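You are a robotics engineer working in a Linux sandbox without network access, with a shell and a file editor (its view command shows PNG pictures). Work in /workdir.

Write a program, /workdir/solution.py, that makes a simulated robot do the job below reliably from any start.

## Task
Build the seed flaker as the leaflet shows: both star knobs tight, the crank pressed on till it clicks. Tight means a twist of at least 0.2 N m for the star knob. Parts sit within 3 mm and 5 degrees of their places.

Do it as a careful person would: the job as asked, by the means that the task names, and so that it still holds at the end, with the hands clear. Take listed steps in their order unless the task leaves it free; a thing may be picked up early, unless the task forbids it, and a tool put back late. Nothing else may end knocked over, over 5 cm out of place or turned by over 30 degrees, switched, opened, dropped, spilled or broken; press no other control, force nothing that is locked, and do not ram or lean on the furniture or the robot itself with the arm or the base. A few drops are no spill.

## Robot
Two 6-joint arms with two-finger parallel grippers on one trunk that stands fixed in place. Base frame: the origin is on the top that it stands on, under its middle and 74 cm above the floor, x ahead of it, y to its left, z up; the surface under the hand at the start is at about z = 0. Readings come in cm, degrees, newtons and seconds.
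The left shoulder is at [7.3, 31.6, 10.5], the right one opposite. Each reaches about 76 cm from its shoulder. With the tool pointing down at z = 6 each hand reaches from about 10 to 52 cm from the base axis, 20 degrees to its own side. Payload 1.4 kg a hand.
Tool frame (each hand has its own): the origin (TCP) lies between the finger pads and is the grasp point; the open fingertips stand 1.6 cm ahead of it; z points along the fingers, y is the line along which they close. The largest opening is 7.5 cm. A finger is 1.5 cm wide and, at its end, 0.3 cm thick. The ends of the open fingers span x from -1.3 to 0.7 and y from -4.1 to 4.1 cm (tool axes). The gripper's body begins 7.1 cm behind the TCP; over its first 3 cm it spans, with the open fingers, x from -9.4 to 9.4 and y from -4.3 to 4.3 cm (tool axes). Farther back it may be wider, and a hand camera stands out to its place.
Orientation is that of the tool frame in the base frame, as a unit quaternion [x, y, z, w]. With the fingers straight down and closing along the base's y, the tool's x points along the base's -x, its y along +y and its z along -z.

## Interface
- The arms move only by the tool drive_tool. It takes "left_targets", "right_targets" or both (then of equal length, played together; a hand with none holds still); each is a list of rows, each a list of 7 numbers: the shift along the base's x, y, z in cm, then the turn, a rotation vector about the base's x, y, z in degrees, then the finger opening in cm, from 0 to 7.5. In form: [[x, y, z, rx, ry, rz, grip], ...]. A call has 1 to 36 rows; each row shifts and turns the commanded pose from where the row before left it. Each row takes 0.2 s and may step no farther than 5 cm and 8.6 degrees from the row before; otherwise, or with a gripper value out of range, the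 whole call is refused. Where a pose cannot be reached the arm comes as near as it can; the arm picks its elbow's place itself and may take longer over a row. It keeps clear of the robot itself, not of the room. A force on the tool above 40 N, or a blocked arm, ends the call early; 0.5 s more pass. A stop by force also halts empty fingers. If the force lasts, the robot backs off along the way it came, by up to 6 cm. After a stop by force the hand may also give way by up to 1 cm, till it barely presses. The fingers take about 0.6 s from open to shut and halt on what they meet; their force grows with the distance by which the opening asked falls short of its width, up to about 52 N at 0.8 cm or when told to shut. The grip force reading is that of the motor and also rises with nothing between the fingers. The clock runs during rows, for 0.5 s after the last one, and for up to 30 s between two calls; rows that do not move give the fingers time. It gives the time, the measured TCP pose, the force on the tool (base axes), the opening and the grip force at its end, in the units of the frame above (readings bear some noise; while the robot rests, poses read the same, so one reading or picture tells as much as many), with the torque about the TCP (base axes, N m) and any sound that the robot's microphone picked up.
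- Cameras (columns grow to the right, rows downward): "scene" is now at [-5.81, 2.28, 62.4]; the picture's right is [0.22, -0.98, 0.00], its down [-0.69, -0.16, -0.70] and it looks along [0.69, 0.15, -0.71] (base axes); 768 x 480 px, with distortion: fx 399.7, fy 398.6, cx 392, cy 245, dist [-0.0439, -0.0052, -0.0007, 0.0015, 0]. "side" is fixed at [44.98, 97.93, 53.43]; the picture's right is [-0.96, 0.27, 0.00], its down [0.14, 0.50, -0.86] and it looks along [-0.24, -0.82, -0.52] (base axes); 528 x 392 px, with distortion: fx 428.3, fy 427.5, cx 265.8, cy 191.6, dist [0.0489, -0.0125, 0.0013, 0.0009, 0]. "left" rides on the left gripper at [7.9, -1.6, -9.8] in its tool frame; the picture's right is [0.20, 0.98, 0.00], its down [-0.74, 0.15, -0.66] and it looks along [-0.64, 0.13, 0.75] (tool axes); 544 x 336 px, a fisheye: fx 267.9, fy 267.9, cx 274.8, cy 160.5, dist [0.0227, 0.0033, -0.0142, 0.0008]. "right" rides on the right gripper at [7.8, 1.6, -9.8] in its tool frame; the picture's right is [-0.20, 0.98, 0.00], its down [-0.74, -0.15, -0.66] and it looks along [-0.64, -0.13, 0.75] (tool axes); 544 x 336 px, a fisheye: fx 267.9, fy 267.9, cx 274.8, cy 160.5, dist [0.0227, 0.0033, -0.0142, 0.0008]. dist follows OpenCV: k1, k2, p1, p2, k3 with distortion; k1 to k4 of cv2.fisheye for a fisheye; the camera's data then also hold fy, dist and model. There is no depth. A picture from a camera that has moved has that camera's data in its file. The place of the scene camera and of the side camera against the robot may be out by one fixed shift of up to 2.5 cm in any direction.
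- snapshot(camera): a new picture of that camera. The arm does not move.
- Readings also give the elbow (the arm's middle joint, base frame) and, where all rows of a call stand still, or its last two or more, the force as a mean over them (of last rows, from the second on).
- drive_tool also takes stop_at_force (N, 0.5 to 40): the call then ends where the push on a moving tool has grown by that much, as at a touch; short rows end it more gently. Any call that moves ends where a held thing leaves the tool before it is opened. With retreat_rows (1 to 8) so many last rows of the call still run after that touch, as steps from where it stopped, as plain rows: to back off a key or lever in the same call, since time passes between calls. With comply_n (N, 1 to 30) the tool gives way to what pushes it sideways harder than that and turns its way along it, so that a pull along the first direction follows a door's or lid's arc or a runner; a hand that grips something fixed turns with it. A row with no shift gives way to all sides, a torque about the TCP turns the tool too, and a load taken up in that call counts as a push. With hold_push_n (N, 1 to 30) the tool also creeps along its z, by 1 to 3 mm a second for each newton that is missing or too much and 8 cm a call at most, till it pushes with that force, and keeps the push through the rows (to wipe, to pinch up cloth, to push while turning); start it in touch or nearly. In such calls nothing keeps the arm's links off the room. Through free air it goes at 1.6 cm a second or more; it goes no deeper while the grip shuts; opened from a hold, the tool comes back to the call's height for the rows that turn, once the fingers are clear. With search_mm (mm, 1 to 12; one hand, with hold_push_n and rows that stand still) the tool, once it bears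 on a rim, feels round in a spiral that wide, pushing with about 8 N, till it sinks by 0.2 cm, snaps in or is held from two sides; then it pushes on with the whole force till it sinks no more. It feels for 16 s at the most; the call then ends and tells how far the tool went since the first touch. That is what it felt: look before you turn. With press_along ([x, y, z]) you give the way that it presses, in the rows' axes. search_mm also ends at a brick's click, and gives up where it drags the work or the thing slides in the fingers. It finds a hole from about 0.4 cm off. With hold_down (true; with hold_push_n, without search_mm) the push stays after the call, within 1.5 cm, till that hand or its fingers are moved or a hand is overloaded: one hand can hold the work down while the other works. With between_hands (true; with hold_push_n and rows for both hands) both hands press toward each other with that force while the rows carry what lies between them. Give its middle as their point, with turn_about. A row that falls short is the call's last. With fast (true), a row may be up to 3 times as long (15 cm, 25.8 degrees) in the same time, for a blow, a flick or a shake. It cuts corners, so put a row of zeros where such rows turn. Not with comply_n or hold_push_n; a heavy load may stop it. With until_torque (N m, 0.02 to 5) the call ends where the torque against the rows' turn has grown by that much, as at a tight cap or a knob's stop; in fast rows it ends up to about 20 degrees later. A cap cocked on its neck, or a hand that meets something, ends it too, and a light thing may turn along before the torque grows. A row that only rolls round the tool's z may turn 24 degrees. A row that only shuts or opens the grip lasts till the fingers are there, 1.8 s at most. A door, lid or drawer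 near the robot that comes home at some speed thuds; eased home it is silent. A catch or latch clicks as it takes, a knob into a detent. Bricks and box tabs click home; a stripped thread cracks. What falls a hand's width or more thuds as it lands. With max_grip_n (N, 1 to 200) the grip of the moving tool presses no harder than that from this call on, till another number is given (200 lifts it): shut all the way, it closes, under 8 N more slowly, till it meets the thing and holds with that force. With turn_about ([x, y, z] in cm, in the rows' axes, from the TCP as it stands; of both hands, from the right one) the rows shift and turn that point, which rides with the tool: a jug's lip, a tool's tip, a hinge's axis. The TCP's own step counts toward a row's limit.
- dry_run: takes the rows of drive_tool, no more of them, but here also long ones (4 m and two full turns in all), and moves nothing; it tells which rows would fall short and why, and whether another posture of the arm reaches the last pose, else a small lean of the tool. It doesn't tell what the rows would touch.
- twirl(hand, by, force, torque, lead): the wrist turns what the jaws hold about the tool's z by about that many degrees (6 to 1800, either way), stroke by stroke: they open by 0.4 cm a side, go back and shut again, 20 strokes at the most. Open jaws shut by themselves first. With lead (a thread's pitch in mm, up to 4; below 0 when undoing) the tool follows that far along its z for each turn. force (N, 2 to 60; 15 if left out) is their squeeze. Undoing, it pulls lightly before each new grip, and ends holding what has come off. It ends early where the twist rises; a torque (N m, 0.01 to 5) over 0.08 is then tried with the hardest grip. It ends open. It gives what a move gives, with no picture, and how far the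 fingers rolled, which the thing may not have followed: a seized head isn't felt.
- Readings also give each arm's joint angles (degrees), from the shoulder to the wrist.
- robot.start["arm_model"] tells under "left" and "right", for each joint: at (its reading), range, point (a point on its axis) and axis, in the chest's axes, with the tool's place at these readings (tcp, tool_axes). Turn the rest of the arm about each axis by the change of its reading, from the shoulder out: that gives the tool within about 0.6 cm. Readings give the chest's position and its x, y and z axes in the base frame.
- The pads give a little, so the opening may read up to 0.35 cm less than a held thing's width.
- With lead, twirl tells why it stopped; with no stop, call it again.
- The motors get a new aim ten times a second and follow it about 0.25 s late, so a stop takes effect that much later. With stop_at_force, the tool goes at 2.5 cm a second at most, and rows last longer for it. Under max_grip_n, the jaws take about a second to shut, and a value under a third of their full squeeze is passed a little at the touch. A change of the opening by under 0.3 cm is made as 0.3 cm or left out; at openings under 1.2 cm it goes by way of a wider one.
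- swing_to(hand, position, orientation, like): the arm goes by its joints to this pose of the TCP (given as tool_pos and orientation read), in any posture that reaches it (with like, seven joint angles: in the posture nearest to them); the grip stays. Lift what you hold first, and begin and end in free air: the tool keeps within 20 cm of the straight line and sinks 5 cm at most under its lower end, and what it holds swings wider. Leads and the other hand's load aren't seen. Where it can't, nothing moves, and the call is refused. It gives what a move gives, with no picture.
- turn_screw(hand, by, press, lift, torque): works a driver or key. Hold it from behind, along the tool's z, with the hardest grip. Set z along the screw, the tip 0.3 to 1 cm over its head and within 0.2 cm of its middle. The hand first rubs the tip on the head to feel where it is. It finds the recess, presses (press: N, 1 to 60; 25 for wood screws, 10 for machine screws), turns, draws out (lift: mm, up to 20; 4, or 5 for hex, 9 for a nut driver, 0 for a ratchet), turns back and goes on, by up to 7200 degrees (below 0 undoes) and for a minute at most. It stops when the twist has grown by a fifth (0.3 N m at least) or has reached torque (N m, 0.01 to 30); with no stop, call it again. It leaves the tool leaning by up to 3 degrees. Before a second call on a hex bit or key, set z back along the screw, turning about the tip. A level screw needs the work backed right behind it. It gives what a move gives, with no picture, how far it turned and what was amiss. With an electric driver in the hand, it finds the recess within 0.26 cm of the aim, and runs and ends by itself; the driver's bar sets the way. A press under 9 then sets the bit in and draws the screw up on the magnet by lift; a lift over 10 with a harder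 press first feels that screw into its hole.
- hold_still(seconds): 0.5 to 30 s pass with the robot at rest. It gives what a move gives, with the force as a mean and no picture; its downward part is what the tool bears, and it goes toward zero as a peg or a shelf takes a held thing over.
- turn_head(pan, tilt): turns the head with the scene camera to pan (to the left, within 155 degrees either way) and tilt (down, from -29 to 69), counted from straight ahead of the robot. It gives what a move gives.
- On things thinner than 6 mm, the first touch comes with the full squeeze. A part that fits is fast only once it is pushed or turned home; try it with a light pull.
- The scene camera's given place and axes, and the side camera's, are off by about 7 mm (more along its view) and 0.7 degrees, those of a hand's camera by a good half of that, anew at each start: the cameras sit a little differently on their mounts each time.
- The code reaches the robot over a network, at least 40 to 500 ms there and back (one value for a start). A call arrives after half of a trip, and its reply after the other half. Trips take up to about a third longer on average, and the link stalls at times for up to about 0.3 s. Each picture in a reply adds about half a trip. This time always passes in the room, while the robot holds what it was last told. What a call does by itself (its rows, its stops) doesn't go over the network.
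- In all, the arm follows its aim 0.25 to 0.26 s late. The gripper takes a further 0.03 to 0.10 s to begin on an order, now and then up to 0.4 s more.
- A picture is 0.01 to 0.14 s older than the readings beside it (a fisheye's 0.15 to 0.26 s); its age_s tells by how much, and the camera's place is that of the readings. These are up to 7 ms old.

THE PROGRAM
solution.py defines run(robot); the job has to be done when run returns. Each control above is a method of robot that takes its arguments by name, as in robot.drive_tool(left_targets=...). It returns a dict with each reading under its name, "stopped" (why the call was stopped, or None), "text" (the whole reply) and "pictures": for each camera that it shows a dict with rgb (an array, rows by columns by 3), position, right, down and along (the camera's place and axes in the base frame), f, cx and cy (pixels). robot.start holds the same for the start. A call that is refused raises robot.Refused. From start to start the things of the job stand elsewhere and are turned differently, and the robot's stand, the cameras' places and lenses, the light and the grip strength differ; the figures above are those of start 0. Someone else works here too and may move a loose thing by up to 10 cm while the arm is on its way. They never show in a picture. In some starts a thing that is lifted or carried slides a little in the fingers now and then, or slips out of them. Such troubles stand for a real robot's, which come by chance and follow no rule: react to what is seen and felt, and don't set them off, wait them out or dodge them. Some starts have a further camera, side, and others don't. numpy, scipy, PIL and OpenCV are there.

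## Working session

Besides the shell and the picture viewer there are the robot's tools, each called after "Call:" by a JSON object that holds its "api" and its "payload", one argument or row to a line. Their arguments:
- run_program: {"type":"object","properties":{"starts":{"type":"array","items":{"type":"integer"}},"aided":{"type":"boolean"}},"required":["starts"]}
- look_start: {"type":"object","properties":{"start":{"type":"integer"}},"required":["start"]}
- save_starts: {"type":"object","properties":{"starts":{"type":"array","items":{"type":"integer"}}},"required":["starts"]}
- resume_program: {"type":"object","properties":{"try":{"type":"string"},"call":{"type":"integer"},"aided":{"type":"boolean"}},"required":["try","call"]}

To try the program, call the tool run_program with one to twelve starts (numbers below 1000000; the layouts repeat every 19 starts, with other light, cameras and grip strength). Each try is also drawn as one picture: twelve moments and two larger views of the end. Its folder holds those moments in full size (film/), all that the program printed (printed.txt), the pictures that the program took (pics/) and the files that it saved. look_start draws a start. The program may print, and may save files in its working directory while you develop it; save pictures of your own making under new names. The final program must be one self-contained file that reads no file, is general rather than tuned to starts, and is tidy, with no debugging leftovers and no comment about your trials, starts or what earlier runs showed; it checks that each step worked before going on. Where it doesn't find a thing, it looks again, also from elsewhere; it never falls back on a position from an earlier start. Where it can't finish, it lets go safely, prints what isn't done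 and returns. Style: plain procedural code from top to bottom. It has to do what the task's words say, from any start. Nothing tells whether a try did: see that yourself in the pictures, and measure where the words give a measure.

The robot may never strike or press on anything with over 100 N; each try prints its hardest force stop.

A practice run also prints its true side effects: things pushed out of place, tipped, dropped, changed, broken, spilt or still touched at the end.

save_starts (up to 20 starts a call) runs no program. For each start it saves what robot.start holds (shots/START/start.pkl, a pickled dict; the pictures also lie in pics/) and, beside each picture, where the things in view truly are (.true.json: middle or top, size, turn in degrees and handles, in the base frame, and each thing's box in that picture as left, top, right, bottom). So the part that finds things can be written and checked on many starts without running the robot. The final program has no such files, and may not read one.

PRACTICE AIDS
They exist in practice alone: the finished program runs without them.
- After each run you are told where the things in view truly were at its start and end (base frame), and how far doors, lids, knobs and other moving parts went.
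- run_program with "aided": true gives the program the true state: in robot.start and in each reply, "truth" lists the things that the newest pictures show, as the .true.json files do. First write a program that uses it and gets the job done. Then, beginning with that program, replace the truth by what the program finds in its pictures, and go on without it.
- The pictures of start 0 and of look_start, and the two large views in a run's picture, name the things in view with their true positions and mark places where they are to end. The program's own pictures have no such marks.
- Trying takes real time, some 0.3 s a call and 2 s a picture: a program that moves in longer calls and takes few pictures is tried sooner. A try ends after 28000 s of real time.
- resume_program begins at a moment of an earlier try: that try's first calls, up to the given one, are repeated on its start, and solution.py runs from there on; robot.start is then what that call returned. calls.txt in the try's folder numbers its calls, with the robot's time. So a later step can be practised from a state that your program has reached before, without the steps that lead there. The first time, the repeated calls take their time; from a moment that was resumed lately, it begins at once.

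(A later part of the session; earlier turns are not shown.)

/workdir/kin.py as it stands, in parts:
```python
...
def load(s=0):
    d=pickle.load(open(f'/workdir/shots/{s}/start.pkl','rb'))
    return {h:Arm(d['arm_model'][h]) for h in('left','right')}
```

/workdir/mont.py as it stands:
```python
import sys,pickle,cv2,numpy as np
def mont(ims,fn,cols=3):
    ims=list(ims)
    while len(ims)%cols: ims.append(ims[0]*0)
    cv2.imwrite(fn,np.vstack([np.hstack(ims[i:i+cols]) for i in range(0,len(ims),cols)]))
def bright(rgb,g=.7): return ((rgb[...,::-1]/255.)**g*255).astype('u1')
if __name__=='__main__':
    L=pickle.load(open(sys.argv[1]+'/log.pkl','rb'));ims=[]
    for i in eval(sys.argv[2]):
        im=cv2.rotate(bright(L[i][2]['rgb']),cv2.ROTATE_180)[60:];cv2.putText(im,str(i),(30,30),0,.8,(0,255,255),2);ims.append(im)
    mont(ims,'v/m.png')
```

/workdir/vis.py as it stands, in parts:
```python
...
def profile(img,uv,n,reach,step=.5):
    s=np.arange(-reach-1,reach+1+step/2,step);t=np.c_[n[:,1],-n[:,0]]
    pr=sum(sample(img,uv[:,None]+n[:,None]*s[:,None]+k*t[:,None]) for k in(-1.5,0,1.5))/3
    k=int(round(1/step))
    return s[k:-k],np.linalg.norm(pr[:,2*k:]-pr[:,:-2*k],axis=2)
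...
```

```bash
mkdir -p /workdir/src /workdir/old; cd /workdir; mv ba0.pkl /tmp/ 2>/dev/null; rm -f /tmp/ba0.pkl
cat > src/10_geometry.py <<'E'
"""Build the seed flaker as its leaflet shows.

The parts are found by their colours and edges. One Kalman filter holds the poses of all parts
together with the errors of the arms and cameras, and every picture refines it. Each part is picked,
measured in the hand, lined up over its place under both hand cameras, put in and checked.
Lengths are in cm and angles in degrees; poses are 4 x 4 matrices.
"""
from itertools import product
from types import SimpleNamespace

import cv2
import numpy as np
from numpy.linalg import inv, norm
from scipy.spatial import ConvexHull

HANDS = ("left", "right")
RAD = np.pi / 180
UP = np.array([0.0, 0.0, 1.0])
WORLD = SimpleNamespace()


class Trouble(Exception):
    """A step did not work."""


# ---------------------------------------------------------------------------------------- geometry

def frame(shift=(0, 0, 0), turn=(0, 0, 0)):
    """The pose with that shift and that rotation vector or matrix."""
    T = np.eye(4)
    T[:3, 3] = shift
    T[:3, :3] = turn if np.ndim(turn) == 2 else cv2.Rodrigues(np.asarray(turn, float) * RAD)[0]
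    return T


def at(x=0, y=0, z=0, yaw=0):
    return frame((x, y, z), (0, 0, yaw))


def turned(x=0, y=0, z=0):
    return frame(turn=(x, y, z))


def turn_of(T):
    R = T[:3, :3]
    half = np.array([R[2, 1] - R[1, 2], R[0, 2] - R[2, 0], R[1, 0] - R[0, 1]]) / 2
    if np.trace(R) > 2.9:
        return half * (1 + half @ half / 6) / RAD
    return cv2.Rodrigues(R)[0].ravel() / RAD


def twist(six):
    return frame(six[:3], six[3:])


def twist_of(T):
    return np.concatenate([T[:3, 3], turn_of(T)])


def yaw_of(T):
    return np.arctan2(T[1, 0], T[0, 0]) / RAD


def wrapped(angle, period=360):
    return (angle + period / 2) % period - period / 2


def heading(angle):
    return np.array([np.cos(angle * RAD), np.sin(angle * RAD), 0])


def bearing(vector):
    return np.arctan2(vector[1], vector[0]) / RAD


def apply(T, points):
    return np.asarray(points) @ T[:3, :3].T + T[:3, 3]


def adjoint(T):
    """Carries a small twist in the frame T over to the frame that T is given in."""
    x, y, z = T[:3, 3] * RAD
    A = np.zeros((6, 6))
    A[:3, :3] = A[3:, 3:] = T[:3, :3]
    A[:3, 3:] = np.array([[0, -z, y], [z, 0, -x], [-y, x, 0]]) @ T[:3, :3]
    return A


def between(A, B, share):
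    R = frame(turn=turn_of(B @ inv(A)) * share)[:3, :3] @ A[:3, :3]
    return frame(A[:3, 3] + (B[:3, 3] - A[:3, 3]) * share, R)


def tool_at(point, azimuth=0, tilt=0, lean=0):
    """A tool pose that points down, tilted forward about its closing line and leant sideways."""
    return at(*point, azimuth) @ turned(x=lean) @ turned(y=180 - tilt)
E
cat > src/20_shapes.py <<'E'
# ------------------------------------------------------------------------------------------ shapes
# A shape has sharp edges (rows of point, direction and share of the edge), cones whose outline
# depends on the view, and convex solids with a colour each.

ALONG_X, ALONG_Y = turned(y=90), turned(x=-90)
FOOT_TOP, SLOT_FLOOR, SIDE_TOP, AXLE_HEIGHT, PLATE_TOP, STUD_TIP = 2.6, 1.0, 12.5, 9.05, 13.5, 14.2
SIDE_X, NOTCH_Y, GROOVE_Y = 4.0, 1.65, 3.92


def new_shape():
    return {"edges": [np.zeros((0, 7))], "cones": [], "solids": [], "colours": []}


def line(a, b, step=0.4):
    a, b = np.array(a, float), np.array(b, float)
    n = max(1, int(norm(b - a) / step))
    rows = np.empty((n, 7))
    rows[:, :3] = a + (b - a) * (np.arange(n)[:, None] + 0.5) / n
    rows[:, 3:6], rows[:, 6] = (b - a) / norm(b - a), 1 / n
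    return rows


def ring(T, radius, first=0, span=360):
    n = int(max(span / 30, radius * span * RAD / 0.4))
    a = (first + span * (np.arange(n) + 0.5) / n) * RAD
    c, s = np.cos(a), np.sin(a)
    return np.c_[apply(T, np.c_[radius * c, radius * s, 0 * a]), np.c_[-s, c, 0 * a] @ T[:3, :3].T,
                 np.full(n, span / 90 / n)]


def corners(xs, ys, zs):
    return np.array(list(product(xs, ys, zs)), float)


def add_solid(shape, points, colour):
    shape["solids"].append(np.array(points, float))
    shape["colours"].append(colour)


def add_path(shape, points, closed=True, step=0.4):
    ends = list(points[1:]) + list(points[:1] if closed else [])
    shape["edges"] += [line(a, b, step) for a, b in zip(points, ends)]


def add_rectangle(shape, xs, ys, z, step=0.4):
    add_path(shape, corners(xs, ys, [z])[[0, 1, 3, 2]], step=step)


def add_box(shape, xs, ys, zs, colour, step=0.4):
    for z in zs:
        add_rectangle(shape, xs, ys, z, step)
    shape["edges"] += [line((x, y, zs[0]), (x, y, zs[1]), step) for x in xs for y in ys]
    add_solid(shape, corners(xs, ys, zs), colour)


def add_lathe(shape, T, profile, rims, colour):
    """A turned body about the z of T; profile is (z, radius) pairs, rims picks the sharp ones."""
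    circle = np.array([heading(a) for a in range(0, 360, 24)])
    shape["edges"] += [ring(T @ at(z=profile[i][0]), profile[i][1]) for i in rims]
    for (z0, r0), (z1, r1) in zip(profile, profile[1:]):
        shape["cones"].append((T, z0, r0, z1, r1))
        add_solid(shape, apply(T, np.vstack([circle * r0 + z0 * UP, circle * r1 + z1 * UP])), colour)


def add_rounded_rims(shape, a, b, radius, heights):
    for z, s in product(heights, (-1, 1)):
        shape["edges"] += [line((radius - a, s * b, z), (a - radius, s * b, z), 0.55),
                           line((s * a, radius - b, z), (s * a, b - radius, z), 0.55),
                           ring(at(s * (a - radius), s * (b - radius), z), radius, 90 - 90 * s, 90),
                           ring(at(-s * (a - radius), s * (b - radius), z), radius, 180 - 90 * s, 90)]


def finished(shape, rests=(), period=360):
    """Adds what the searches and the clearance checks need; period is the symmetry about z."""
    faces, points, spots, tints = [], [], [], []
    for solid, colour in zip(shape["solids"], shape["colours"]):
        planes = ConvexHull(solid).equations
        planes = planes[np.unique(planes.round(3), axis=0, return_index=True)[1]]
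        faces.append(planes)
        touching = (np.abs(solid @ planes[:, :3].T + planes[:, 3]) < 0.01).astype(int)
        for i, j in zip(*np.nonzero(np.triu(touching @ touching.T >= 2, 1))):
            if norm(solid[i] - solid[j]) > 1.2:
                points.append(line(solid[i], solid[j], 0.7)[:, :3])
        points.append(solid)
        inner = (solid + (solid.mean(0) - solid) * 0.4)[::max(1, len(solid) // 7)]
        spots += list(inner)
        tints += [colour] * len(inner)
    points = np.vstack(points)
    points = points[np.unique((points / 0.25).round(), axis=0, return_index=True)[1]]
    middle = (points.min(0) + points.max(0)) / 2
    keep = [i for i, tint in enumerate(tints) if tint]
    keep = keep[::1 + len(keep) // 32]
    shape.update(edges=np.vstack(shape["edges"]), planes=np.vstack(faces), points=points,
                 starts=np.cumsum([0] + [len(f) for f in faces[:-1]]), middle=middle,
                 radius=norm(points - middle, axis=1).max(), spots=np.array(spots)[keep],
                 tints=[tints[i] for i in keep], rests=list(rests) or [np.eye(4)], period=period)
    return shape


def foot_shape():
    """Its label is on the face towards -y."""
    shape = new_shape()
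    add_rounded_rims(shape, 7.48, 6.48, 0.8, (0, FOOT_TOP))
    for s in (-1, 1):
        for z in (SLOT_FLOOR, FOOT_TOP):
            add_rectangle(shape, (s * SIDE_X - 0.76, s * SIDE_X + 0.76), (-4.86, 4.86), z, 0.5)
        add_solid(shape, np.vstack([corners((-7.45, 7.45), (s * 4.86, s * 5.9), (0, FOOT_TOP)),
                                    corners((-6.9, 6.9), [s * 6.45], (0, FOOT_TOP))]), "green")
        add_solid(shape, corners((s * 4.76, s * 7.45), (-5.5, 5.5), (0, FOOT_TOP)), "green")
    add_solid(shape, corners((-3.24, 3.24), (-5.5, 5.5), (0, FOOT_TOP)), "green")
    add_solid(shape, corners((-7, 7), (-6, 6), (0, SLOT_FLOOR)), None)
    return finished(shape, period=180)


def side_shape():
    """Its grooves are in the face towards +x."""
    shape = new_shape()
    t, w, h, notch, floor, deep = 0.7, 4.79, 11.5, 7.55, 5.5, 0.25
    n0, n1, g0, g1 = NOTCH_Y - 0.55, NOTCH_Y + 0.55, GROOVE_Y - 0.26, GROOVE_Y + 0.26
    add_rectangle(shape, (-t, t), (-w, w), 0, 0.45)
    add_rectangle(shape, (-t, t), (-n0, n0), h, 0.45)
    for s in (-1, 1):
        add_path(shape, [(x, s * y, h) for x, y in ((-t, n1), (t, n1), (t, g0), (deep, g0), (deep, g1),
                                                    (t, g1), (t, w), (-t, w))])
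        add_rectangle(shape, (-t, t), (s * n0, s * n1), notch, 0.5)
        add_path(shape, [(t, s * y, z) for y, z in ((g0, h), (g0, floor), (g1, floor), (g1, h))], False, 0.6)
        for x, (y, z) in product((-t, t), ((w, 0), (n0, notch), (n1, notch))):
            shape["edges"].append(line((x, s * y, z), (x, s * y, h), 0.55))
        for x, ys in ((t, (n1, g0)), (deep, (n1, w)), (t, (g1, w))):
            add_solid(shape, corners((-t, x), s * np.array(ys), (floor - 1, h)), "wood" if x == deep else None)
    for y, zs in ((w, (0, floor)), (g0, (floor - 1, notch)), (n0, (notch - 1, h))):
        add_solid(shape, corners((-t, t), (-y, y), zs), "wood")
    add_lathe(shape, at(), [(h, 0.26), (13.15, 0.26)], [], None)
    return finished(shape)


def roller_shape(end):
    """Its axis is x, and its shaft ends at -5.2 and at end."""
    shape = new_shape()
    add_lathe(shape, ALONG_X, [(-3.14, 1.59), (3.14, 1.59)], [0, 1], "steel")
    add_lathe(shape, ALONG_X, [(-5.2, 0.47), (-3.14, 0.47)], [0], "steel")
    add_lathe(shape, ALONG_X, [(3.14, 0.47), (end, 0.47)], [1], "steel")
    return finished(shape, [at(z=1.6)], 360 if end > 5.2 else 180)


def block_shape():
    shape = new_shape()
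    add_box(shape, (-0.69, 0.69), (-0.49, 0.49), (0, 3), "brass", 0.25)
    for s in (-1, 1):
        add_box(shape, (s * 0.79, s * 1.03), (-0.785, 0.785), (1.48, 3), "brass", 0.25)
    return finished(shape, period=180)


def panel_shape():
    shape = new_shape()
    add_box(shape, (-3.7, 3.7), (-0.2, 0.2), (0, 6), "cream", 0.35)
    return finished(shape, period=180)


def top_shape():
    shape = new_shape()
    add_rounded_rims(shape, 5.2, 4.8, 0.45, (0, 1))
    shape["edges"] += [ring(at(z=1), 1.65), ring(at(-SIDE_X, 0, 1), 0.355), ring(at(SIDE_X, 0, 1), 0.355)]
    for s in (-1, 1):
        add_solid(shape, corners((s * 1.65, s * 5.15), (-4.65, 4.65), (0, 1)), "wood")
        add_solid(shape, corners((-5.05, 5.05), (s * 1.65, s * 4.75), (0, 1)), "wood")
    return finished(shape, [at(z=1), at()], 180)


def knob_shape():
    shape = new_shape()
    add_lathe(shape, at(), [(0, 1.24), (1.6, 1.32)], [0, 1], "red")
    shape["edges"].append(ring(at(z=1.6), 0.28))
    return finished(shape, period=0)


def crank_shape():
    """The origin is the mouth of its bore, x runs into the bore and y along the arm."""
    shape = new_shape()
    add_lathe(shape, ALONG_X, [(0, 1.09), (1.55, 1.09)], [0, 1], "steel")
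    shape["edges"].append(ring(ALONG_X, 0.56))
    shape["edges"] += [line((x, -0.4, z), (x, 5.8, z)) for x in (1.55, 2.04) for z in (-0.9, 0.9)]
    add_solid(shape, corners((1.55, 2.04), (-0.9, 6.3), (-0.9, 0.9)), None)
    add_lathe(shape, at(y=5.47) @ ALONG_X, [(2.2, 0.8), (3.0, 1.03), (4.75, 1.03), (5.55, 0.74)], [3], "wood")
    return finished(shape, [at(z=1.08)])


def drawer_shape():
    """The origin is at the bottom of the front plate's back, and y runs to the rear."""
    shape = new_shape()
    a, length, h, wall = 3.2, 9.58, 3.37, 0.34
    add_box(shape, (-4, 4), (-0.6, 0), (0, 3.6), "wood")
    for x, front, rear, z in ((a, 0, length, 0), (a, 0, length, h), (a - wall, 0.4, length - wall, h)):
        add_path(shape, [(-x, front, z), (-x, rear, z), (x, rear, z), (x, front, z)], False, 0.5)
    for s in (-1, 1):
        shape["edges"].append(line((s * a, length, 0), (s * a, length, h)))
        add_solid(shape, corners((s * (a - wall), s * a), (0, length), (0, h)), "wood")
    add_solid(shape, corners((-a, a), (length - wall, length), (0, h)), "wood")
    add_solid(shape, corners((-a, a), (0, length), (0, wall)), "wood")
    add_lathe(shape, at(z=2.02) @ ALONG_Y, [(-2.2, 0.6), (-0.6, 0.66)], [0], None)
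    return finished(shape)


def hopper_shape():
    shape = new_shape()
    add_lathe(shape, at(), [(0, 1.6), (2.95, 2.15), (5.1, 3.56), (7, 3.52)], [0, 3], "copper")
    return finished(shape, period=0)


def lid_shape():
    shape = new_shape()
    add_lathe(shape, at(), [(0.69, 3.7), (1.2, 3.7)], [0, 1], "wood")
    add_lathe(shape, at(), [(1.2, 0.91), (3.4, 0.91)], [1], "wood")
    return finished(shape, period=0)


def finger_shape(s):
    """One finger of a shut gripper in the tool's frame; s tells on which side of y it is."""
    shape = new_shape()
    tip, far_tip, far_root, root, nail, knee, shoulder = np.array([
        (0.56, -0.03, 1.55), (-0.64, -0.04, 1.33), (-4.87, 0.21, -3.32), (0.66, 0.33, -5.22),
        (0.63, 0.28, 1.57), (0.63, 0.76, -1.12), (0.66, 2.03, -4.22)]) * (1, s, 1)
    add_path(shape, [root, tip, far_tip, far_root], False, 0.25)
    add_path(shape, [nail, knee, shoulder], False, 0.2)
    add_solid(shape, [tip, far_tip, far_root, root, nail, knee], None)
    add_solid(shape, [knee, shoulder, far_root, root], None)
    add_solid(shape, np.vstack([corners((-6.6, 1.1), (s * 0.2, s * 2.9), (-7.1, -6.0)),
                                [shoulder, far_root]]), None)
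    return finished(shape)


def palm_shape():
    shape = new_shape()
    add_solid(shape, corners((-9.4, 2.0), (-4.5, 4.5), (-13.5, -7.1)), None)
    add_solid(shape, corners((1.0, 10.0), (-4.0, 4.0), (-13.5, -7.1)), None)
    return finished(shape)


SHAPES = {"foot": foot_shape(), "side": side_shape(), "long": roller_shape(8.0), "short": roller_shape(5.2),
          "block": block_shape(), "panel": panel_shape(), "top": top_shape(), "knob": knob_shape(),
          "crank": crank_shape(), "drawer": drawer_shape(), "hopper": hopper_shape(), "lid": lid_shape()}
FINGERS, PALM = {s: finger_shape(s) for s in (-1, 1)}, palm_shape()
PARTS = ("foot", "knob 1", "knob 2", "hopper", "side 1", "side 2", "top", "drawer", "lid", "block 1", "block 2",
         "block 3", "block 4", "long roller", "short roller", "crank", "panel 1", "panel 2")


def kind_of(name):
    return name.split()[0]


def shape_of(name):
    return SHAPES[kind_of(name)]


def outline(shape, eye):
    """The sharp edges and the outlines of the round faces, as seen from eye."""
    rows = [shape["edges"]]
    for T, z0, r0, z1, r1 in shape["cones"]:
        x, y, z = (eye - T[:3, 3]) @ T[:3, :3]
        cosine = (r0 + (z - z0) * (r1 - r0) / (z1 - z0)) / (np.hypot(x, y) + 1e-9)
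        for s in (-1, 1) if abs(cosine) < 1 else ():
            out = heading(bearing((x, y)) + s * np.arccos(cosine) / RAD)
            rows.append(line(*apply(T, [out * r0 + z0 * UP, out * r1 + z1 * UP]), 0.35))
    return np.vstack(rows)


def distance_to(shape, points):
    """How far the points lie outside the shape at least; below zero inside it."""
    heights = shape["planes"][:, :3] @ points.T + shape["planes"][:, 3:]
    return np.maximum.reduceat(heights, shape["starts"]).min(0)


def behind(shape, points, eye, grow):
    """Which points the shape, grown by so much, hides from eye."""
    planes, starts = shape["planes"], shape["starts"]
    here = planes[:, :3] @ points.T + (planes[:, 3:] - grow)
    there = (planes[:, :3] @ eye + planes[:, 3] - grow)[:, None]
    cross = here / np.where(np.abs(here - there) < 1e-9, 1e-9, here - there)
    enter = np.maximum.reduceat(np.where(here > 0, np.where(there > 0, 2, cross), 0), starts)
    leave = np.minimum.reduceat(np.where((here <= 0) & (there > 0), cross, 1), starts)
    return (enter < leave).any(0)
E
cat > src/30_state.py <<'E'
# -------------------------------------------------------------------------------- what is believed
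# Poses form a tree of nodes. WORLD.cover is the covariance of the small twists by which all nodes
# may be off, and of each arm's joint offsets and sag.

JOINTS = [0, 1, 3, 4, 5, 6]
PLAY = np.array([0.06, 0.06, 0.06, 0.15, 0.15, 0.15])
RESTING = np.array([0, 0, 0.03, 0.25, 0.25, 0])
SLIDING = np.array([1, 1, 0, 0, 0, 8.0])


def add_unknowns(sigma):
    n = len(WORLD.cover)
    WORLD.cover = np.pad(WORLD.cover, (0, len(sigma)))
    WORLD.cover[n:, n:] = np.diag(np.square(sigma))
    return slice(n, n + len(sigma))


def set_node(name, parent, local, sigma=(0,) * 6, axes=None):
    """Starts a node afresh at a pose in its parent."""
    rows = WORLD.nodes[name].rows if name in WORLD.nodes else add_unknowns(np.zeros(6))
    WORLD.nodes[name] = SimpleNamespace(parent=parent, local=local, rows=rows)
    WORLD.cover[rows] = WORLD.cover[:, rows] = 0
    loosen(name, sigma, axes)


def loosen(name, sigma, axes=None):
    """Allows for a move of the node by about sigma, along its own axes or the given ones."""
    rows = WORLD.nodes[name].rows
    mix = np.eye(6) if axes is None else np.kron(np.eye(2), pose(name)[:3, :3].T @ axes[:3, :3])
    WORLD.cover[rows, rows] += mix @ np.diag(np.square(sigma)) @ mix.T


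def pose(name):
    if name is None:
        return np.eye(4)
    node = WORLD.nodes[name]
    if name in HANDS:
        return true_tool(name, WORLD.arms[name].q)
    return pose(node.parent) @ node.local


def relative(name, other):
    return inv(pose(other)) @ pose(name)


def sensitivity(name):
    """The twist of the node in the base frame for each of the unknowns."""
    if name is None:
        return np.zeros((6, len(WORLD.cover)))
    node = WORLD.nodes[name]
    J = sensitivity(node.parent)
    J[:, node.rows] += adjoint(pose(name))
    if name in HANDS:
        arm = WORLD.arms[name]
        _, points, axes = chain(arm, arm.q + bend(arm, arm.q))
        joints = np.vstack([np.cross(points, axes).T * RAD, axes.T])
        J[:, arm.rows] += np.hstack([joints, joints[:, 1:4] * weight_on_joints(arm, arm.q)])
    return J


def relative_sensitivity(name, other):
    return adjoint(inv(pose(name))) @ (sensitivity(name) - sensitivity(other))


def doubt(name, other):
    """The covariance of the node's pose against the other node, along its own axes."""
    A = relative_sensitivity(name, other)
    return A @ WORLD.cover @ A.T


def hand_over(name, parent):
    """Lets the node ride on another parent from now on."""
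    node, step = WORLD.nodes[name], np.eye(len(WORLD.cover))
    step[node.rows] = relative_sensitivity(name, parent)
    node.local, node.parent = relative(name, parent), parent
    WORLD.cover = step @ WORLD.cover @ step.T


def learn(name, other, measured, information, pull=np.zeros(6)):
    """Takes in a measured pose of a node against another; pull is what the data still ask for there."""
    done = np.zeros(len(WORLD.cover))
    for _ in range(3):
        A = relative_sensitivity(name, other)
        spread = WORLD.cover @ A.T
        gain = spread @ inv(np.eye(6) + information @ A @ spread)
        step = gain @ (pull + information @ (twist_of(inv(relative(name, other)) @ measured) + A @ done)) - done
        done += step
        for node in WORLD.nodes.values():
            node.local = node.local @ twist(step[node.rows])
        for arm in WORLD.arms.values():
            arm.errors = arm.errors + step[arm.rows]
        if np.abs(step).max() < 0.2:
            break
    cover = WORLD.cover - gain @ information @ spread.T
    WORLD.cover = (cover + cover.T) / 2


def chain(arm, q):
    """The tool's pose, and the points and axes of the joints, for these joint angles."""
    R, shift, points, axes = np.eye(3), np.zeros(3), np.empty((6, 3)), np.empty((6, 3))
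    for i, turn in enumerate(arm.axes * ((q - arm.zero) * RAD)[:, None]):
        points[i], axes[i] = R @ arm.points[i] + shift, R @ arm.axes[i]
        R = R @ cv2.Rodrigues(turn)[0]
        shift = points[i] - R @ arm.points[i]
    return frame(shift, R) @ arm.tool, points, axes


def jacobian(arm, q):
    T, points, axes = chain(arm, q)
    a, b = axes.T, (T[:3, 3] - points).T * RAD
    return T, np.array([a[1] * b[2] - a[2] * b[1], a[2] * b[0] - a[0] * b[2], a[0] * b[1] - a[1] * b[0], *a])


def joints_for(arm, T, q=None):
    """The joint angles that bring the arm's model to T, or None."""
    if q is None:
        q = np.array([0, 15, 90, 60, 90, 0.0])
        reach = bearing(T[:3, 3] - 12 * T[:3, 2] - arm.points[0])
        q[0] = wrapped(reach - bearing(arm.points[1] - arm.points[0])) * arm.axes[0, 2] + arm.zero[0]
        q[5] = turn_of(inv(chain(arm, q)[0]) @ T)[2] * (arm.axes[5] @ arm.tool[:3, 2])
    weights = np.array([1, 1, 1, 0.3, 0.3, 0.3])
    for _ in range(25):
        now, J = jacobian(arm, q)
        error = np.concatenate([T[:3, 3] - now[:3, 3], turn_of(T[:3, :3] @ now[:3, :3].T)]) * weights
        if np.abs(error).max() < 5e-4:
            return wrapped(q)
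        J = J * weights[:, None]
        step = np.linalg.solve(J.T @ J + 2e-5 * np.eye(6), J.T @ error)
        q = q + step * min(1, 25 / np.abs(step).max())
    return None


def weight_on_joints(arm, q):
    """Roughly the torque of the arm's weight (N m) about the three pitching joints."""
    T, points, axes = chain(arm, q)
    middles = np.array([(points[1] + points[2]) / 2, (points[2] + points[3]) / 2, (points[4] + T[:3, 3]) / 2])
    masses, out = np.array([1.4, 1.0, 1.6]), np.array([axes[1, 1], -axes[1, 0], 0])
    return np.array([0.098 * masses[i:] @ (middles[i:] - points[i + 1]) @ out for i in range(3)])


def bend(arm, q):
    """By how much the true joint angles differ from those that the motors read."""
    offsets = arm.errors[:6].copy()
    offsets[1:4] += arm.errors[6:] * weight_on_joints(arm, q)
    return offsets


def true_tool(hand, q):
    arm = WORLD.arms[hand]
    stand = pose(hand + " stand") @ arm.unstand
    return stand @ chain(arm, q + bend(arm, q))[0] @ WORLD.nodes[hand].local


def motors_for(hand, T, near=None):
    """The motor angles that truly bring the tool to T, or None."""
    arm = WORLD.arms[hand]
    q = joints_for(arm, inv(pose(hand + " stand") @ arm.unstand) @ T @ inv(WORLD.nodes[hand].local), near)
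    return None if q is None else q - bend(arm, q - arm.errors[:6])


def joint_margin(hand, q):
    limits = WORLD.arms[hand].limits
    return -99 if q is None else min((q - limits[:, 0]).min(), (limits[:, 1] - q).min())


def read_tool(reply, hand):
    x, y, z, w = np.array(reply[hand + "_orientation"], float)
    axis = np.array([x, y, z])
    return frame(reply[hand + "_tool_pos"], axis / (norm(axis) + 1e-12) * 2 * np.arctan2(norm(axis), w) / RAD)


def read_camera(picture):
    u, _, v = np.linalg.svd(np.array([picture["right"], picture["down"], picture["along"]], float).T)
    return frame(picture["position"], u @ v)


def note_tool(hand, T, near):
    """Takes in a new reading of the tool's pose: the farther it went, the more of its play is new."""
    arm, node = WORLD.arms[hand], WORLD.nodes[hand]
    q = joints_for(arm, T, near)
    q = near if q is None else q
    kept = np.exp(-norm(q - arm.q) / 50)
    arm.q, node.local = q, twist(twist_of(node.local) * kept)
    WORLD.cover[node.rows] *= kept
    WORLD.cover[:, node.rows] *= kept
    loosen(hand, PLAY * np.sqrt(1.005 - kept ** 2))


def note(reply):
    for hand in HANDS:
        note_tool(hand, read_tool(reply, hand), np.array(reply[hand + "_joint angles"], float)[JOINTS])
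        WORLD.arms[hand].width = reply[hand + "_grip_width"]
    WORLD.reply = reply
    return reply


def begin(robot):
    start = robot.start
    vars(WORLD).update(robot=robot, cover=np.zeros((0, 0)), nodes={}, arms={}, found=set(), fitted={},
                       trays=[], dice=np.random.default_rng(1))
    chest = frame(start["chest position"], np.array(start["chest axes"], float).T)
    for hand in HANDS:
        model = start["arm_model"][hand]
        axes = np.array(model["axis"], float)[JOINTS] @ chest[:3, :3].T
        u, _, v = np.linalg.svd(np.array(model["tool_axes"], float).T)
        zero, read = np.array(model["at"], float)[JOINTS], read_tool(start, hand)
        arm = WORLD.arms[hand] = SimpleNamespace(
            zero=zero, q=zero, limits=np.array(model["range"], float)[JOINTS], tool=chest @ frame(model["tcp"], u @ v),
            points=apply(chest, model["point"])[JOINTS], axes=axes / norm(axes, axis=1, keepdims=True),
            errors=np.array([0, 0, 0, 0, 0, 0, 0.1, 0.2, 0.1]), rows=add_unknowns([2.5] * 6 + [0.15, 0.25, 0.3]),
            aim=read, lag=np.zeros(6), grip=start[hand + "_grip_width"], holds=None,
            mount=inv(read) @ read_camera(start["pictures"][hand]))
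        arm.unstand = at(*-arm.points[0, :2])
        set_node(hand + " stand", None, inv(arm.unstand), [0.7, 0.7, 0.7, 0.5, 0.5, 0.1])
        set_node(hand, hand + " stand", at(), PLAY)
        set_node(hand + " eye", hand, arm.mount, [0.25, 0.25, 0.6, 0.3, 0.3, 0.3])
    note(start)
E
```

```text
(no output)
```

```bash
cd /workdir; cat > src/40_vision.py <<'E'
# ------------------------------------------------------------------------------------------ seeing
# A colour is a range of log(red / green), of log(green / blue) and of brightness.

COLOURS = {"green": ((-0.9, -0.15), (0.1, 0.7), (0.08, 1)), "red": ((0.65, 3), (-0.3, 0.45), (0.12, 1)),
           "copper": ((0.5, 1.7), (0.4, 2), (0.06, 0.85)), "wood": ((0.17, 0.65), (0.22, 1.0), (0.14, 1.1)),
           "brass": ((0.08, 0.55), (0.65, 3), (0.05, 1.1)), "steel": ((-0.12, 0.12), (-0.15, 0.15), (0.36, 1.1)),
           "cream": ((-0.08, 0.14), (-0.05, 0.3), (0.36, 1.1))}
DIRECTIONS = 8
GOOD_FIT = 0.55


def to_pixels(lens, q):
    x, y, z, k = q[..., 0], q[..., 1], q[..., 2], lens["dist"]
    if lens["model"] == "fisheye":
        r = np.hypot(x, y) + 1e-9
        t = np.arctan2(r, z)
        s = t * t
        s = np.where(t < 1.3, t * (1 + s * (k[0] + s * (k[1] + s * (k[2] + s * k[3])))), 9) / r
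        u, v = x * s, y * s
    else:
        a, b = np.clip(x / np.maximum(z, 0.01), -1.6, 1.6), np.clip(y / np.maximum(z, 0.01), -1.6, 1.6)
        s = a * a + b * b
        gain = 1 + s * (k[0] + s * (k[1] + s * k[4]))
        u = a * gain + 2 * k[2] * a * b + k[3] * (s + 2 * a * a)
        v = b * gain + k[2] * (s + 2 * b * b) + 2 * k[3] * a * b
    return np.stack([lens["f"] * u + lens["cx"], lens["fy"] * v + lens["cy"]], -1)


def in_view(lens, uv):
    """Which pixels show the room, not the lens's rim or the gripper's own body."""
    rows, columns = lens["rgb"].shape[:2]
    u, v = uv[..., 0], uv[..., 1]
    inside = (u > 4) & (u < columns - 5) & (v > 4) & (v < rows - 5)
    if lens["model"] == "fisheye":
        inside &= (np.hypot(u - lens["cx"], v - lens["cy"]) < 275) & (v < 250)
    return inside


def sample(image, uv):
    grid = uv.reshape(len(uv), -1, 2).astype(np.float32)
    values = cv2.remap(image, grid, None, cv2.INTER_LINEAR, borderMode=cv2.BORDER_REPLICATE)
    return values.reshape(uv.shape[:-1] + image.shape[2:])


def look_up(maps, uv, layer):
    _, rows, columns = maps.shape
    u = np.clip(uv[..., 0] + 0.5, 0, columns - 1).astype(np.int32)
    v = np.clip(uv[..., 1] + 0.5, 0, rows - 1).astype(np.int32)
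    return maps.ravel()[(layer * rows + v) * columns + u]


def take(camera):
    raw = WORLD.robot.snapshot(camera=camera)["pictures"][camera]
    if camera in HANDS:
        arm = WORLD.arms[camera]
        note_tool(camera, read_camera(raw) @ inv(arm.mount), arm.q)
    return developed(camera, raw)


def developed(camera, raw):
    eye = camera + " eye"
    if camera not in HANDS and (eye not in WORLD.nodes or norm(twist_of(inv(WORLD.head) @ read_camera(raw))) > 0.1):
        WORLD.head = read_camera(raw)
        set_node(eye, None, WORLD.head, [1.3, 1.3, 1.5, 0.7, 0.7, 0.7])
    image = cv2.GaussianBlur(raw["rgb"].astype(np.float32) / 255, (0, 0), 0.7)
    return SimpleNamespace(camera=camera, eye=eye, lens=raw, image=image, maps={})


def colour_map(picture, colour):
    """How well each pixel has that colour, once the cast of the light is taken out."""
    if "hues" not in picture.maps:
        logs = np.log(picture.image + 0.02)
        hues = logs[..., :2] - logs[..., 1:]
        grey = (np.abs(hues) < 0.25).all(2) & (picture.image.max(2) < 0.97) & (picture.image[..., 1] > 0.15)
        cast = np.median(hues[grey], axis=0) if grey.any() else 0
        picture.maps["hues"] = np.dstack([hues - cast, picture.image.max(2)])
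    if colour not in picture.maps:
        low, high = np.array(COLOURS[colour], np.float32).T
        inside = np.minimum(picture.maps["hues"] - low, high - picture.maps["hues"]).min(2)
        picture.maps[colour] = np.clip(inside / 0.08 + 0.6, 0, 1)
    return picture.maps[colour]


def edge_maps(picture, reach):
    """For each direction of the normal, how clear an edge runs within about reach pixels."""
    if "edges" not in picture.maps:
        root = np.sqrt(picture.image + 0.01)
        gx, gy = cv2.Sobel(root, -1, 1, 0, scale=0.25), cv2.Sobel(root, -1, 0, 1, scale=0.25)
        xx, xy, yy = (cv2.transform(a * b, np.ones((1, 3))) for a, b in ((gx, gx), (gx, gy), (gy, gy)))
        layers = []
        for k in range(DIRECTIONS):
            c, s = (float(x) for x in heading(180 * k / DIRECTIONS)[:2])
            across = xx * c * c + 2 * xy * c * s + yy * s * s
            strength = np.sqrt(np.abs(across))
            clear = np.maximum(strength - 1.5 * np.sqrt(np.abs(xx + yy - across)) - 0.012, 0)
            step = (round(s * 1.3), round(c * 1.3))
            crest = (strength >= np.roll(strength, step, (0, 1))) & (strength >= np.roll(strength, np.negative(step), (0, 1)))
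            layers.append(crest * clear / (clear + 0.03))
        picture.maps["edges"] = layers
    reach = min((1, 2, 4, 8), key=lambda r: abs(np.log(r / reach)))
    if reach not in picture.maps:
        disc = cv2.getStructuringElement(cv2.MORPH_ELLIPSE, (2 * int(reach * 0.8 + 0.5) + 1,) * 2)
        maps = np.array([cv2.GaussianBlur(cv2.dilate(m, disc), (0, 0), reach * 0.6) for m in picture.maps["edges"]])
        maps[:, [0, -1]] = maps[:, :, [0, -1]] = 0.2
        picture.maps[reach] = maps
    return picture.maps[reach]


def layer_of(normals):
    return np.round(np.arctan2(normals[..., 1], normals[..., 0]) / np.pi * DIRECTIONS).astype(int) % DIRECTIONS


def gripper_bodies(T, width):
    return [(FINGERS[s], T @ at(y=s * width / 2)) for s in (-1, 1)] + [(PALM, T)]


def link_balls(hand, q):
    """Balls that cover the arm up to the gripper: rows of middle and radius."""
    arm = WORLD.arms[hand]
    points = chain(arm, q + arm.errors[:6])[1]
    path = [points[1] + (points[2] - points[1]) * s for s in (0, 0.25, 0.5, 0.75, 1)]
    path += [points[2] + (points[3] - points[2]) * s for s in (0.25, 0.5, 0.75, 1)]
    return np.c_[np.array([points[0] - 2 * UP] + path + [points[4], points[5]]), [6, 6, 5, 4.5, 5, 6, 6.5, 5.5, 5, 5, 5, 5]]


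def screens(camera, skip=None, angles=None):
    """What may hide things from that camera: bodies with how much to grow them, and balls."""
    bodies = [(shape_of(name), pose(name), -0.03) for name in WORLD.found if name != skip]
    balls = [np.zeros((0, 4))]
    for hand in HANDS:
        q = (angles or {}).get(hand, WORLD.arms[hand].q)
        gripper = gripper_bodies(true_tool(hand, q), WORLD.arms[hand].width)
        bodies += [(shape, T, 0.07 if hand == camera else 0.15) for shape, T in gripper[:2 if hand == camera else 3]]
        if hand != camera:
            balls.append(link_balls(hand, q))
    return bodies, np.vstack(balls)


def unhidden(points, eye, covers):
    """Which of the points, in the base frame, can be seen from eye."""
    bodies, balls = covers
    rays = points - eye
    lengths = norm(rays, axis=1)
    rays = rays / lengths[:, None]
    middles = np.vstack([balls[:, :3]] + [apply(T, shape["middle"]) for shape, T, _ in bodies]) - eye
    radii = np.r_[balls[:, 3], [shape["radius"] + 0.2 for shape, _, _ in bodies]][:, None]
    along = np.clip(middles @ rays.T, 0, lengths)
    crossed = (middles ** 2).sum(1)[:, None] - 2 * along * (middles @ rays.T) + along ** 2 < radii ** 2
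    free = ~crossed[:len(balls)].any(0)
    for near, (shape, T, grow) in zip(crossed[len(balls):], bodies):
        near = near & free
        if near.any():
            back = inv(T)
            free[near] = ~behind(shape, apply(back, points[near]), apply(back, eye), grow)
    return free


def edges_in_sight(lens, camera_pose, shape, T, covers):
    eye = apply(inv(T), camera_pose[:3, 3])
    edges = outline(shape, eye)
    edges = edges[in_view(lens, to_pixels(lens, apply(inv(camera_pose) @ T, edges[:, :3])))]
    edges = edges[~behind(shape, edges[:, :3], eye, -0.03)]
    return edges[unhidden(apply(T, edges[:, :3]), camera_pose[:3, 3], covers)]


def projected(lens, T, edges):
    """Pixels, normals and weights of edge points, and how the pixels move with a twist of the shape."""
    R, points = T[:3, :3], edges[:, :3]
    q = apply(T, points)
    uvs = to_pixels(lens, q + np.vstack([np.zeros(3), R.T * 0.01])[:, None])
    shift = (uvs[1:] - uvs[0]).transpose(1, 2, 0) / 0.01
    moves = np.concatenate([shift, np.cross(points[:, None], shift) * RAD], 2)
    along = np.einsum("nij,nj->ni", shift, edges[:, 3:6])
    scale = norm(along, axis=1) + 1e-9
    normals = along[:, ::-1] * (-1, 1) / scale[:, None]
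    return uvs[0], normals, np.minimum(scale * 0.05, 3 * edges[:, 6]), moves


def edge_offsets(picture, uv, normals, slack):
    """How far along each normal the nearest clear edge lies, and how clear it is."""
    reach = max(2.5, round(2.5 * slack)) + 1
    steps = np.arange(-reach, reach + 0.1, 0.5)
    line_points = uv[:, None] + normals[:, None] * steps[:, None]
    aside = (normals[:, ::-1] * (-1.3, 1.3))[:, None]
    profile = sum(sample(picture.image, line_points + k * aside) for k in (-1, 0, 1)) / 3
    slope = norm(profile[:, 4:] - profile[:, :-4], axis=2) / (2 * np.sqrt(profile.mean((1, 2)) + 0.01))[:, None]
    left, mid, right, steps = slope[:, :-2], slope[:, 1:-1], slope[:, 2:], steps[3:-3]
    merit = (mid >= left) * (mid > right) * (mid > 0.015) * mid / (mid + 0.06) * np.exp(-0.5 * (steps / slack) ** 2)
    best = np.arange(len(uv)), merit.argmax(1)
    a, b, c = left[best], mid[best], right[best]
    offsets = steps[best[1]] + 0.5 * np.clip(0.5 * (a - c) / np.minimum(a - 2 * b + c, -1e-6), -0.5, 0.5)
    return offsets, (merit[best] > 0) * b * b / (b * b + 0.04 ** 2)


def rough_twists(picture, T, edges, cover):
    """The few twists, as likely as cover allows, that lay the edges best on those of the picture."""
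    uv, normals, weights, moves = projected(picture.lens, T, edges[::1 + len(edges) // 140])
    across = np.einsum("ni,nij->nj", normals, moves)
    weights, layers, sure = weights / weights.sum(), layer_of(normals), inv(cover)
    metric = across.T @ (across * weights[:, None])
    size = np.sqrt(np.trace(metric @ cover))
    best, count = np.zeros((1, 6)), 1200 if size > 4 else 300
    while size > 0.6:
        spread = np.linalg.cholesky(inv(sure + metric * 2 / size ** 2) if len(best) > 1 else cover * 1.5)
        tries = np.vstack([best, best[WORLD.dice.integers(len(best), size=count)]
                           + WORLD.dice.normal(size=(count, 6)) @ spread.T])
        places = uv + (tries @ moves.reshape(-1, 6).T).reshape(len(tries), -1, 2)
        merit = look_up(edge_maps(picture, size * 0.55), places, layers) @ weights
        merit -= 0.004 * np.einsum("ni,ni->n", tries @ sure, tries)
        best, size = [], size * 0.65
        for _ in range(10):
            best.append(tries[merit.argmax()])
            apart = tries - best[-1]
            merit[np.einsum("ni,ni->n", apart @ metric, apart) < max(size * 0.6, 0.8) ** 2] -= 9
        best = np.array(best)
    return best[:3]


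def snapped(picture, T, edges, cover, start, slacks):
    """Draws the edges onto those of the picture, beginning at the pose start."""
    sure, now = inv(cover), start
    uv, normals = projected(picture.lens, now, edges)[:2]
    across = np.abs(normals @ uv.T - (normals * uv).sum(1)[:, None])
    gaps = (uv ** 2).sum(1) - 2 * uv @ uv.T + (uv ** 2).sum(1)[:, None]
    crowded = ((across > 0.7) & (across < 2.8) & (gaps < 30) & (np.abs(normals @ normals.T) > 0.97)).any(1)
    for slack in slacks:
        uv, normals, weights, moves = projected(picture.lens, now, edges)
        weights = weights * np.where(crowded, 0.3, 1)
        offsets, clear = edge_offsets(picture, uv, normals, slack)
        across = np.einsum("ni,nij->nj", normals, moves)
        trust = weights * clear / (1 + (offsets / (0.7 * slack)) ** 2) / (0.5 * slack) ** 2
        information, pull = across.T @ (across * trust[:, None]), across.T @ (trust * offsets)
        step = np.linalg.solve(information + sure, pull - sure @ twist_of(inv(T) @ now))
        now = now @ twist(step)
    hits = weights * np.minimum(clear * 2, 1) * np.exp(-0.5 * ((offsets - across @ step) / 0.8) ** 2)
    moved = twist_of(inv(T) @ now)
    return SimpleNamespace(T=now, information=information, pull=pull - information @ step, amount=weights.sum(),
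                           quality=hits.sum() / weights.sum(), surprise=moved @ sure @ moved,
                           edges=edges, hits=hits / weights)


def fitted(picture, shape, T, cover, covers):
    """The best fit of a shape that is believed at T in the base frame, or None if too little of it shows."""
    camera, cover = pose(picture.eye), cover + np.eye(6) * 1e-5
    seen = inv(camera) @ T
    edges = edges_in_sight(picture.lens, camera, shape, T, covers)
    if len(edges) < 12:
        return None
    fits = [snapped(picture, seen, edges, cover, seen @ twist(x), (1.3, 1.1, 0.9))
            for x in rough_twists(picture, seen, edges, cover)]
    best = max(fits, key=lambda fit: fit.quality - 0.004 * fit.surprise)
    edges = edges_in_sight(picture.lens, camera, shape, camera @ best.T, covers)
    return snapped(picture, seen, edges, cover, best.T, (1.0, 0.9, 0.9)) if len(edges) >= 12 else None


def colour_share(picture, shape, T, covers):
    """How much of what shows of the shape has its colour."""
    points = apply(T, shape["spots"])
    uv = to_pixels(picture.lens, apply(inv(pose(picture.eye)), points))
    shown = in_view(picture.lens, uv) & unhidden(points, pose(picture.eye)[:3, 3], covers)
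    values = [look_up(colour_map(picture, tint)[None], place, 0)
              for tint, place, ok in zip(shape["tints"], uv, shown) if ok]
    return (sum(values) + 0.6) / (len(values) + 1)


def measure(picture, name, slip=None):
    """Fits a part in the picture; slip is by how much it may have moved. The fit may be None."""
    shape, covers, cover = shape_of(name), screens(picture.camera, name), doubt(name, picture.eye)
    fit = fitted(picture, shape, pose(name), cover + (0 if slip is None else np.diag(np.square(slip))), covers)
    if fit is None or fit.amount < 3:
        return None
    fit.colour = colour_share(picture, shape, pose(picture.eye) @ fit.T, covers)
    fit.good = fit.quality > GOOD_FIT and fit.colour > 0.3 and fit.surprise < 40
    return fit


def track(picture, name):
    """Refines a part's pose: True if it was seen, False if it isn't where believed, None if out of sight."""
    fit = measure(picture, name)
    if fit is not None and fit.good:
        learn(name, picture.eye, fit.T, fit.information, fit.pull)
    return fit and fit.good


def track_all(picture, names):
    """Tracks the parts, the large ones first, as they steady the camera's pose for the small ones."""
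    eye = pose(picture.eye)[:3, 3]
    order = sorted(names, key=lambda name: (norm(pose(name)[:3, 3] - eye) / shape_of(name)["radius"], name))
    return {name: track(picture, name) for name in order}


def track_fingers(picture):
    """Refines the place of a hand's camera from the edges of its fingers."""
    hand, both = picture.camera, new_shape()
    for shape, T in gripper_bodies(at(), WORLD.arms[hand].width)[:2]:
        both["edges"].append(np.c_[apply(T, shape["edges"][:, :3]), shape["edges"][:, 3:]])
        for solid in shape["solids"][:2]:
            add_solid(both, apply(T, solid), None)
    fit = fitted(picture, finished(both), pose(hand), doubt(hand, picture.eye), ([], np.zeros((0, 4))))
    if fit is not None and fit.quality > 0.4:
        learn(hand, picture.eye, fit.T, fit.information * 0.5, fit.pull * 0.5)
    return fit


def floor_under(points):
    """The height of the tray or the top under these points."""
    heights = np.zeros(np.shape(points)[:-1])
    for tray in WORLD.trays:
        heights[(np.abs(apply(inv(tray.T), points)[..., :2]) < tray.half).all(-1)] = 0.4
    return heights


def placings(picture, name, places, covers):
    """The most promising resting poses of a part over these places, by its colours and edges."""
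    shape, camera, lens = shape_of(name), pose(picture.eye), picture.lens
    back, tints = inv(camera), sorted(set(shape["tints"]))
    colours, layers = np.array([colour_map(picture, t) for t in tints]), np.searchsorted(tints, shape["tints"])
    places = places + floor_under(places)[:, None] * UP
    found = []
    for rest in shape["rests"]:
        middles = places + apply(rest, shape["middle"])[2] * UP
        uv = to_pixels(lens, apply(back, middles))
        halo = int(shape["radius"] * 0.3 * lens["f"] / np.median(norm(middles - camera[:3, 3], axis=1))) * 2 + 3
        near = in_view(lens, uv) & (look_up(cv2.blur(colours.max(0), (halo, halo))[None], uv, 0) > 0.15)
        near[near] = unhidden(middles[near], camera[:3, 3], covers)
        period = shape["period"] if rest[2, 2] > 0.9 or shape["period"] == 360 else 360
        yaws = np.linspace(0, period, int(period * RAD * shape["radius"] / 1.0) + 1, endpoint=False)
        cells = np.floor(places[near, :2] / 12) @ (1, 100)
        for cell, yaw in product(np.unique(cells), yaws):
            group = places[near][cells == cell]
            T = at(yaw=yaw) @ rest
            T[:2, 3] -= apply(T, shape["middle"])[:2]
            shifts = (group @ back[:3, :3].T)[:, None].astype(np.float32)
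            uv = to_pixels(lens, apply(back @ T, shape["spots"]).astype(np.float32) + shifts)
            tinted = look_up(colours, uv, layers).mean(1)
            keep = tinted > max(0.3, 0.6 * tinted.max())
            if not keep.any():
                continue
            group, shifts, tinted, middle = group[keep], shifts[keep], tinted[keep], frame(group[keep].mean(0)) @ T
            eye = apply(inv(middle), camera[:3, 3])
            edges = outline(shape, eye)
            edges = edges[::1 + len(edges) // 160]
            edges = edges[~behind(shape, edges[:, :3], eye, -0.03)]
            _, normals, weights, _ = projected(lens, back @ middle, edges)
            uv = to_pixels(lens, apply(back @ T, edges[:, :3]).astype(np.float32) + shifts)
            maps = edge_maps(picture, 0.3 * lens["f"] / norm(eye))
            merit = look_up(maps, uv, layer_of(normals)) @ weights / weights.sum() + 0.4 * tinted
            for _ in range(2):
                i = merit.argmax()
                found.append((merit[i], frame(group[i]) @ T))
                merit[norm(group - group[i], axis=1) < 1.5] = 0
    best = []
    for _, T in sorted(found, key=lambda pair: -pair[0]):
        if len(best) < 8 and all(norm(twist_of(inv(T) @ other) / (1, 1, 0.5, 25, 25, 25)) > 1 for other in best):
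            best.append(T)
    return best


def search(picture, name, middle, half):
    """Looks for a part that rests in the rectangle about middle, and starts it afresh if it is there."""
    shape, covers = shape_of(name), screens(picture.camera, name)
    grid = [np.arange(-h, h, 0.5) + m for m, h in zip(middle, half)]
    places = np.stack(np.meshgrid(*grid, 0), -1).reshape(-1, 3)
    for other in WORLD.found - {name}:
        local = apply(inv(pose(other)), places + (apply(pose(other), shape_of(other)["middle"])[2]) * UP)
        places = places[(np.abs(local - shape_of(other)["middle"]) > np.ptp(shape_of(other)["points"], axis=0) / 2 + 0.5).any(1)]
    best, best_merit = None, 0
    for T in placings(picture, name, places, covers):
        set_node(name, None, T, RESTING + SLIDING * 0.5, at())
        fit = measure(picture, name)
        if fit is not None and fit.good:
            alone = edges_in_sight(picture.lens, pose(picture.eye), shape, T, ([], np.zeros((0, 4))))
            merit = fit.quality + 0.4 * fit.colour - 0.004 * fit.surprise + 0.3 * min(1, len(fit.edges) / len(alone))
            if merit > best_merit:
                best, best_merit = (T, fit), merit
    if best_merit < 1.1:
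        return False
    set_node(name, None, best[0], RESTING + SLIDING, at())
    learn(name, picture.eye, best[1].T, best[1].information, best[1].pull)
    WORLD.found.add(name)
    return best_merit


def find_trays(picture):
    """The two dark trays on the bright top, as rectangles."""
    xs, ys, step = np.arange(10, 62, 0.25), np.arange(-40, 80, 0.25), 0.25
    points = np.stack(np.meshgrid(xs, ys, 0.7), -1)[:, :, 0]
    uv = to_pixels(picture.lens, apply(inv(pose(picture.eye)), points))
    shown = in_view(picture.lens, uv)
    shown &= unhidden(points.reshape(-1, 3), pose(picture.eye)[:3, 3], screens(picture.camera)).reshape(shown.shape)
    light = sample(picture.image, uv).min(2)
    dark = ((light < 0.4 * np.percentile(light[shown], 85)) & shown & (sample(colour_map(picture, "green"), uv) < 0.3))
    trays = []
    for s in (1, -1):
        best = None
        for yaw in np.arange(-20, 20.1, 1):
            warp = cv2.getRotationMatrix2D((len(xs) / 2, len(ys) / 2), yaw, 1)
            image = cv2.warpAffine(dark.astype(np.float32), warp, dark.shape[::-1])
            sharp = (np.diff(image.sum(0)) ** 2).sum() + (np.diff(image.sum(1)) ** 2).sum()
        trays.append(best)
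    return dark
E
cat > build.py <<'E'
import glob,sys
def text(upto='99'):
    return '\n\n'.join(open(f).read().rstrip('\n')+'\n' for f in sorted(glob.glob('/workdir/src/*.py')) if f.split('/')[-1][:2]<=upto)
if __name__=='__main__':
    open('/workdir/flaker.py','w').write(text())
E
cat > dbg.py <<'E'
import cv2,numpy as np,json,glob,pickle
from mont import mont,bright
import flaker as F
np.set_printoptions(precision=2,suppress=True,linewidth=170)
def overlay(pic,names=None,z=1,fingers=False):
    im=cv2.resize(bright(pic.lens['rgb']),None,fx=z,fy=z,interpolation=cv2.INTER_CUBIC);C=F.pose(pic.eye)
    for n in (names or F.WORLD.found):
        e=F.edges_in_sight(pic.lens,C,F.shape_of(n),F.pose(n),F.screens(pic.camera,n))
        if len(e)==0: continue
        uv,nn,w,_=F.projected(pic.lens,F.inv(C)@F.pose(n),e);off,cl=F.edge_offsets(pic,uv,nn,1.)
        for p,o,k in zip(uv,off,cl): cv2.circle(im,tuple(((p+.5)*z*8-4).astype(int)),2*z+2,(0,255,0) if k>.3 and abs(o)<1 else (255,0,255),-1,cv2.LINE_AA,3)
    return cv2.rotate(im,cv2.ROTATE_180) if pic.camera!='scene' else im
def truth(s):
    T={}
    for f in glob.glob(f'/workdir/shots/{s}/pics/*.true.json'):
        for t in json.load(open(f))['things']: T[(t['name'],tuple(t['centre']))]=t
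    return list(T.values())
class Fake:
    def __init__(s,n): s.start=pickle.load(open(f'/workdir/shots/{n}/start.pkl','rb'))
E
python3 build.py; cat > t5.py <<'E'
from dbg import *
import time
ims=[]
for s in range(0,19,3):
    r=Fake(s);F.begin(r);p=F.developed('scene',r.start['pictures']['scene'])
    d=F.find_trays(p);ims.append(np.dstack([d.T[::-1,::-1].astype('u1')*255]*3))
mont(ims,'v/m.png',3)
E
python3 t5.py
```

```text
(no output)
```

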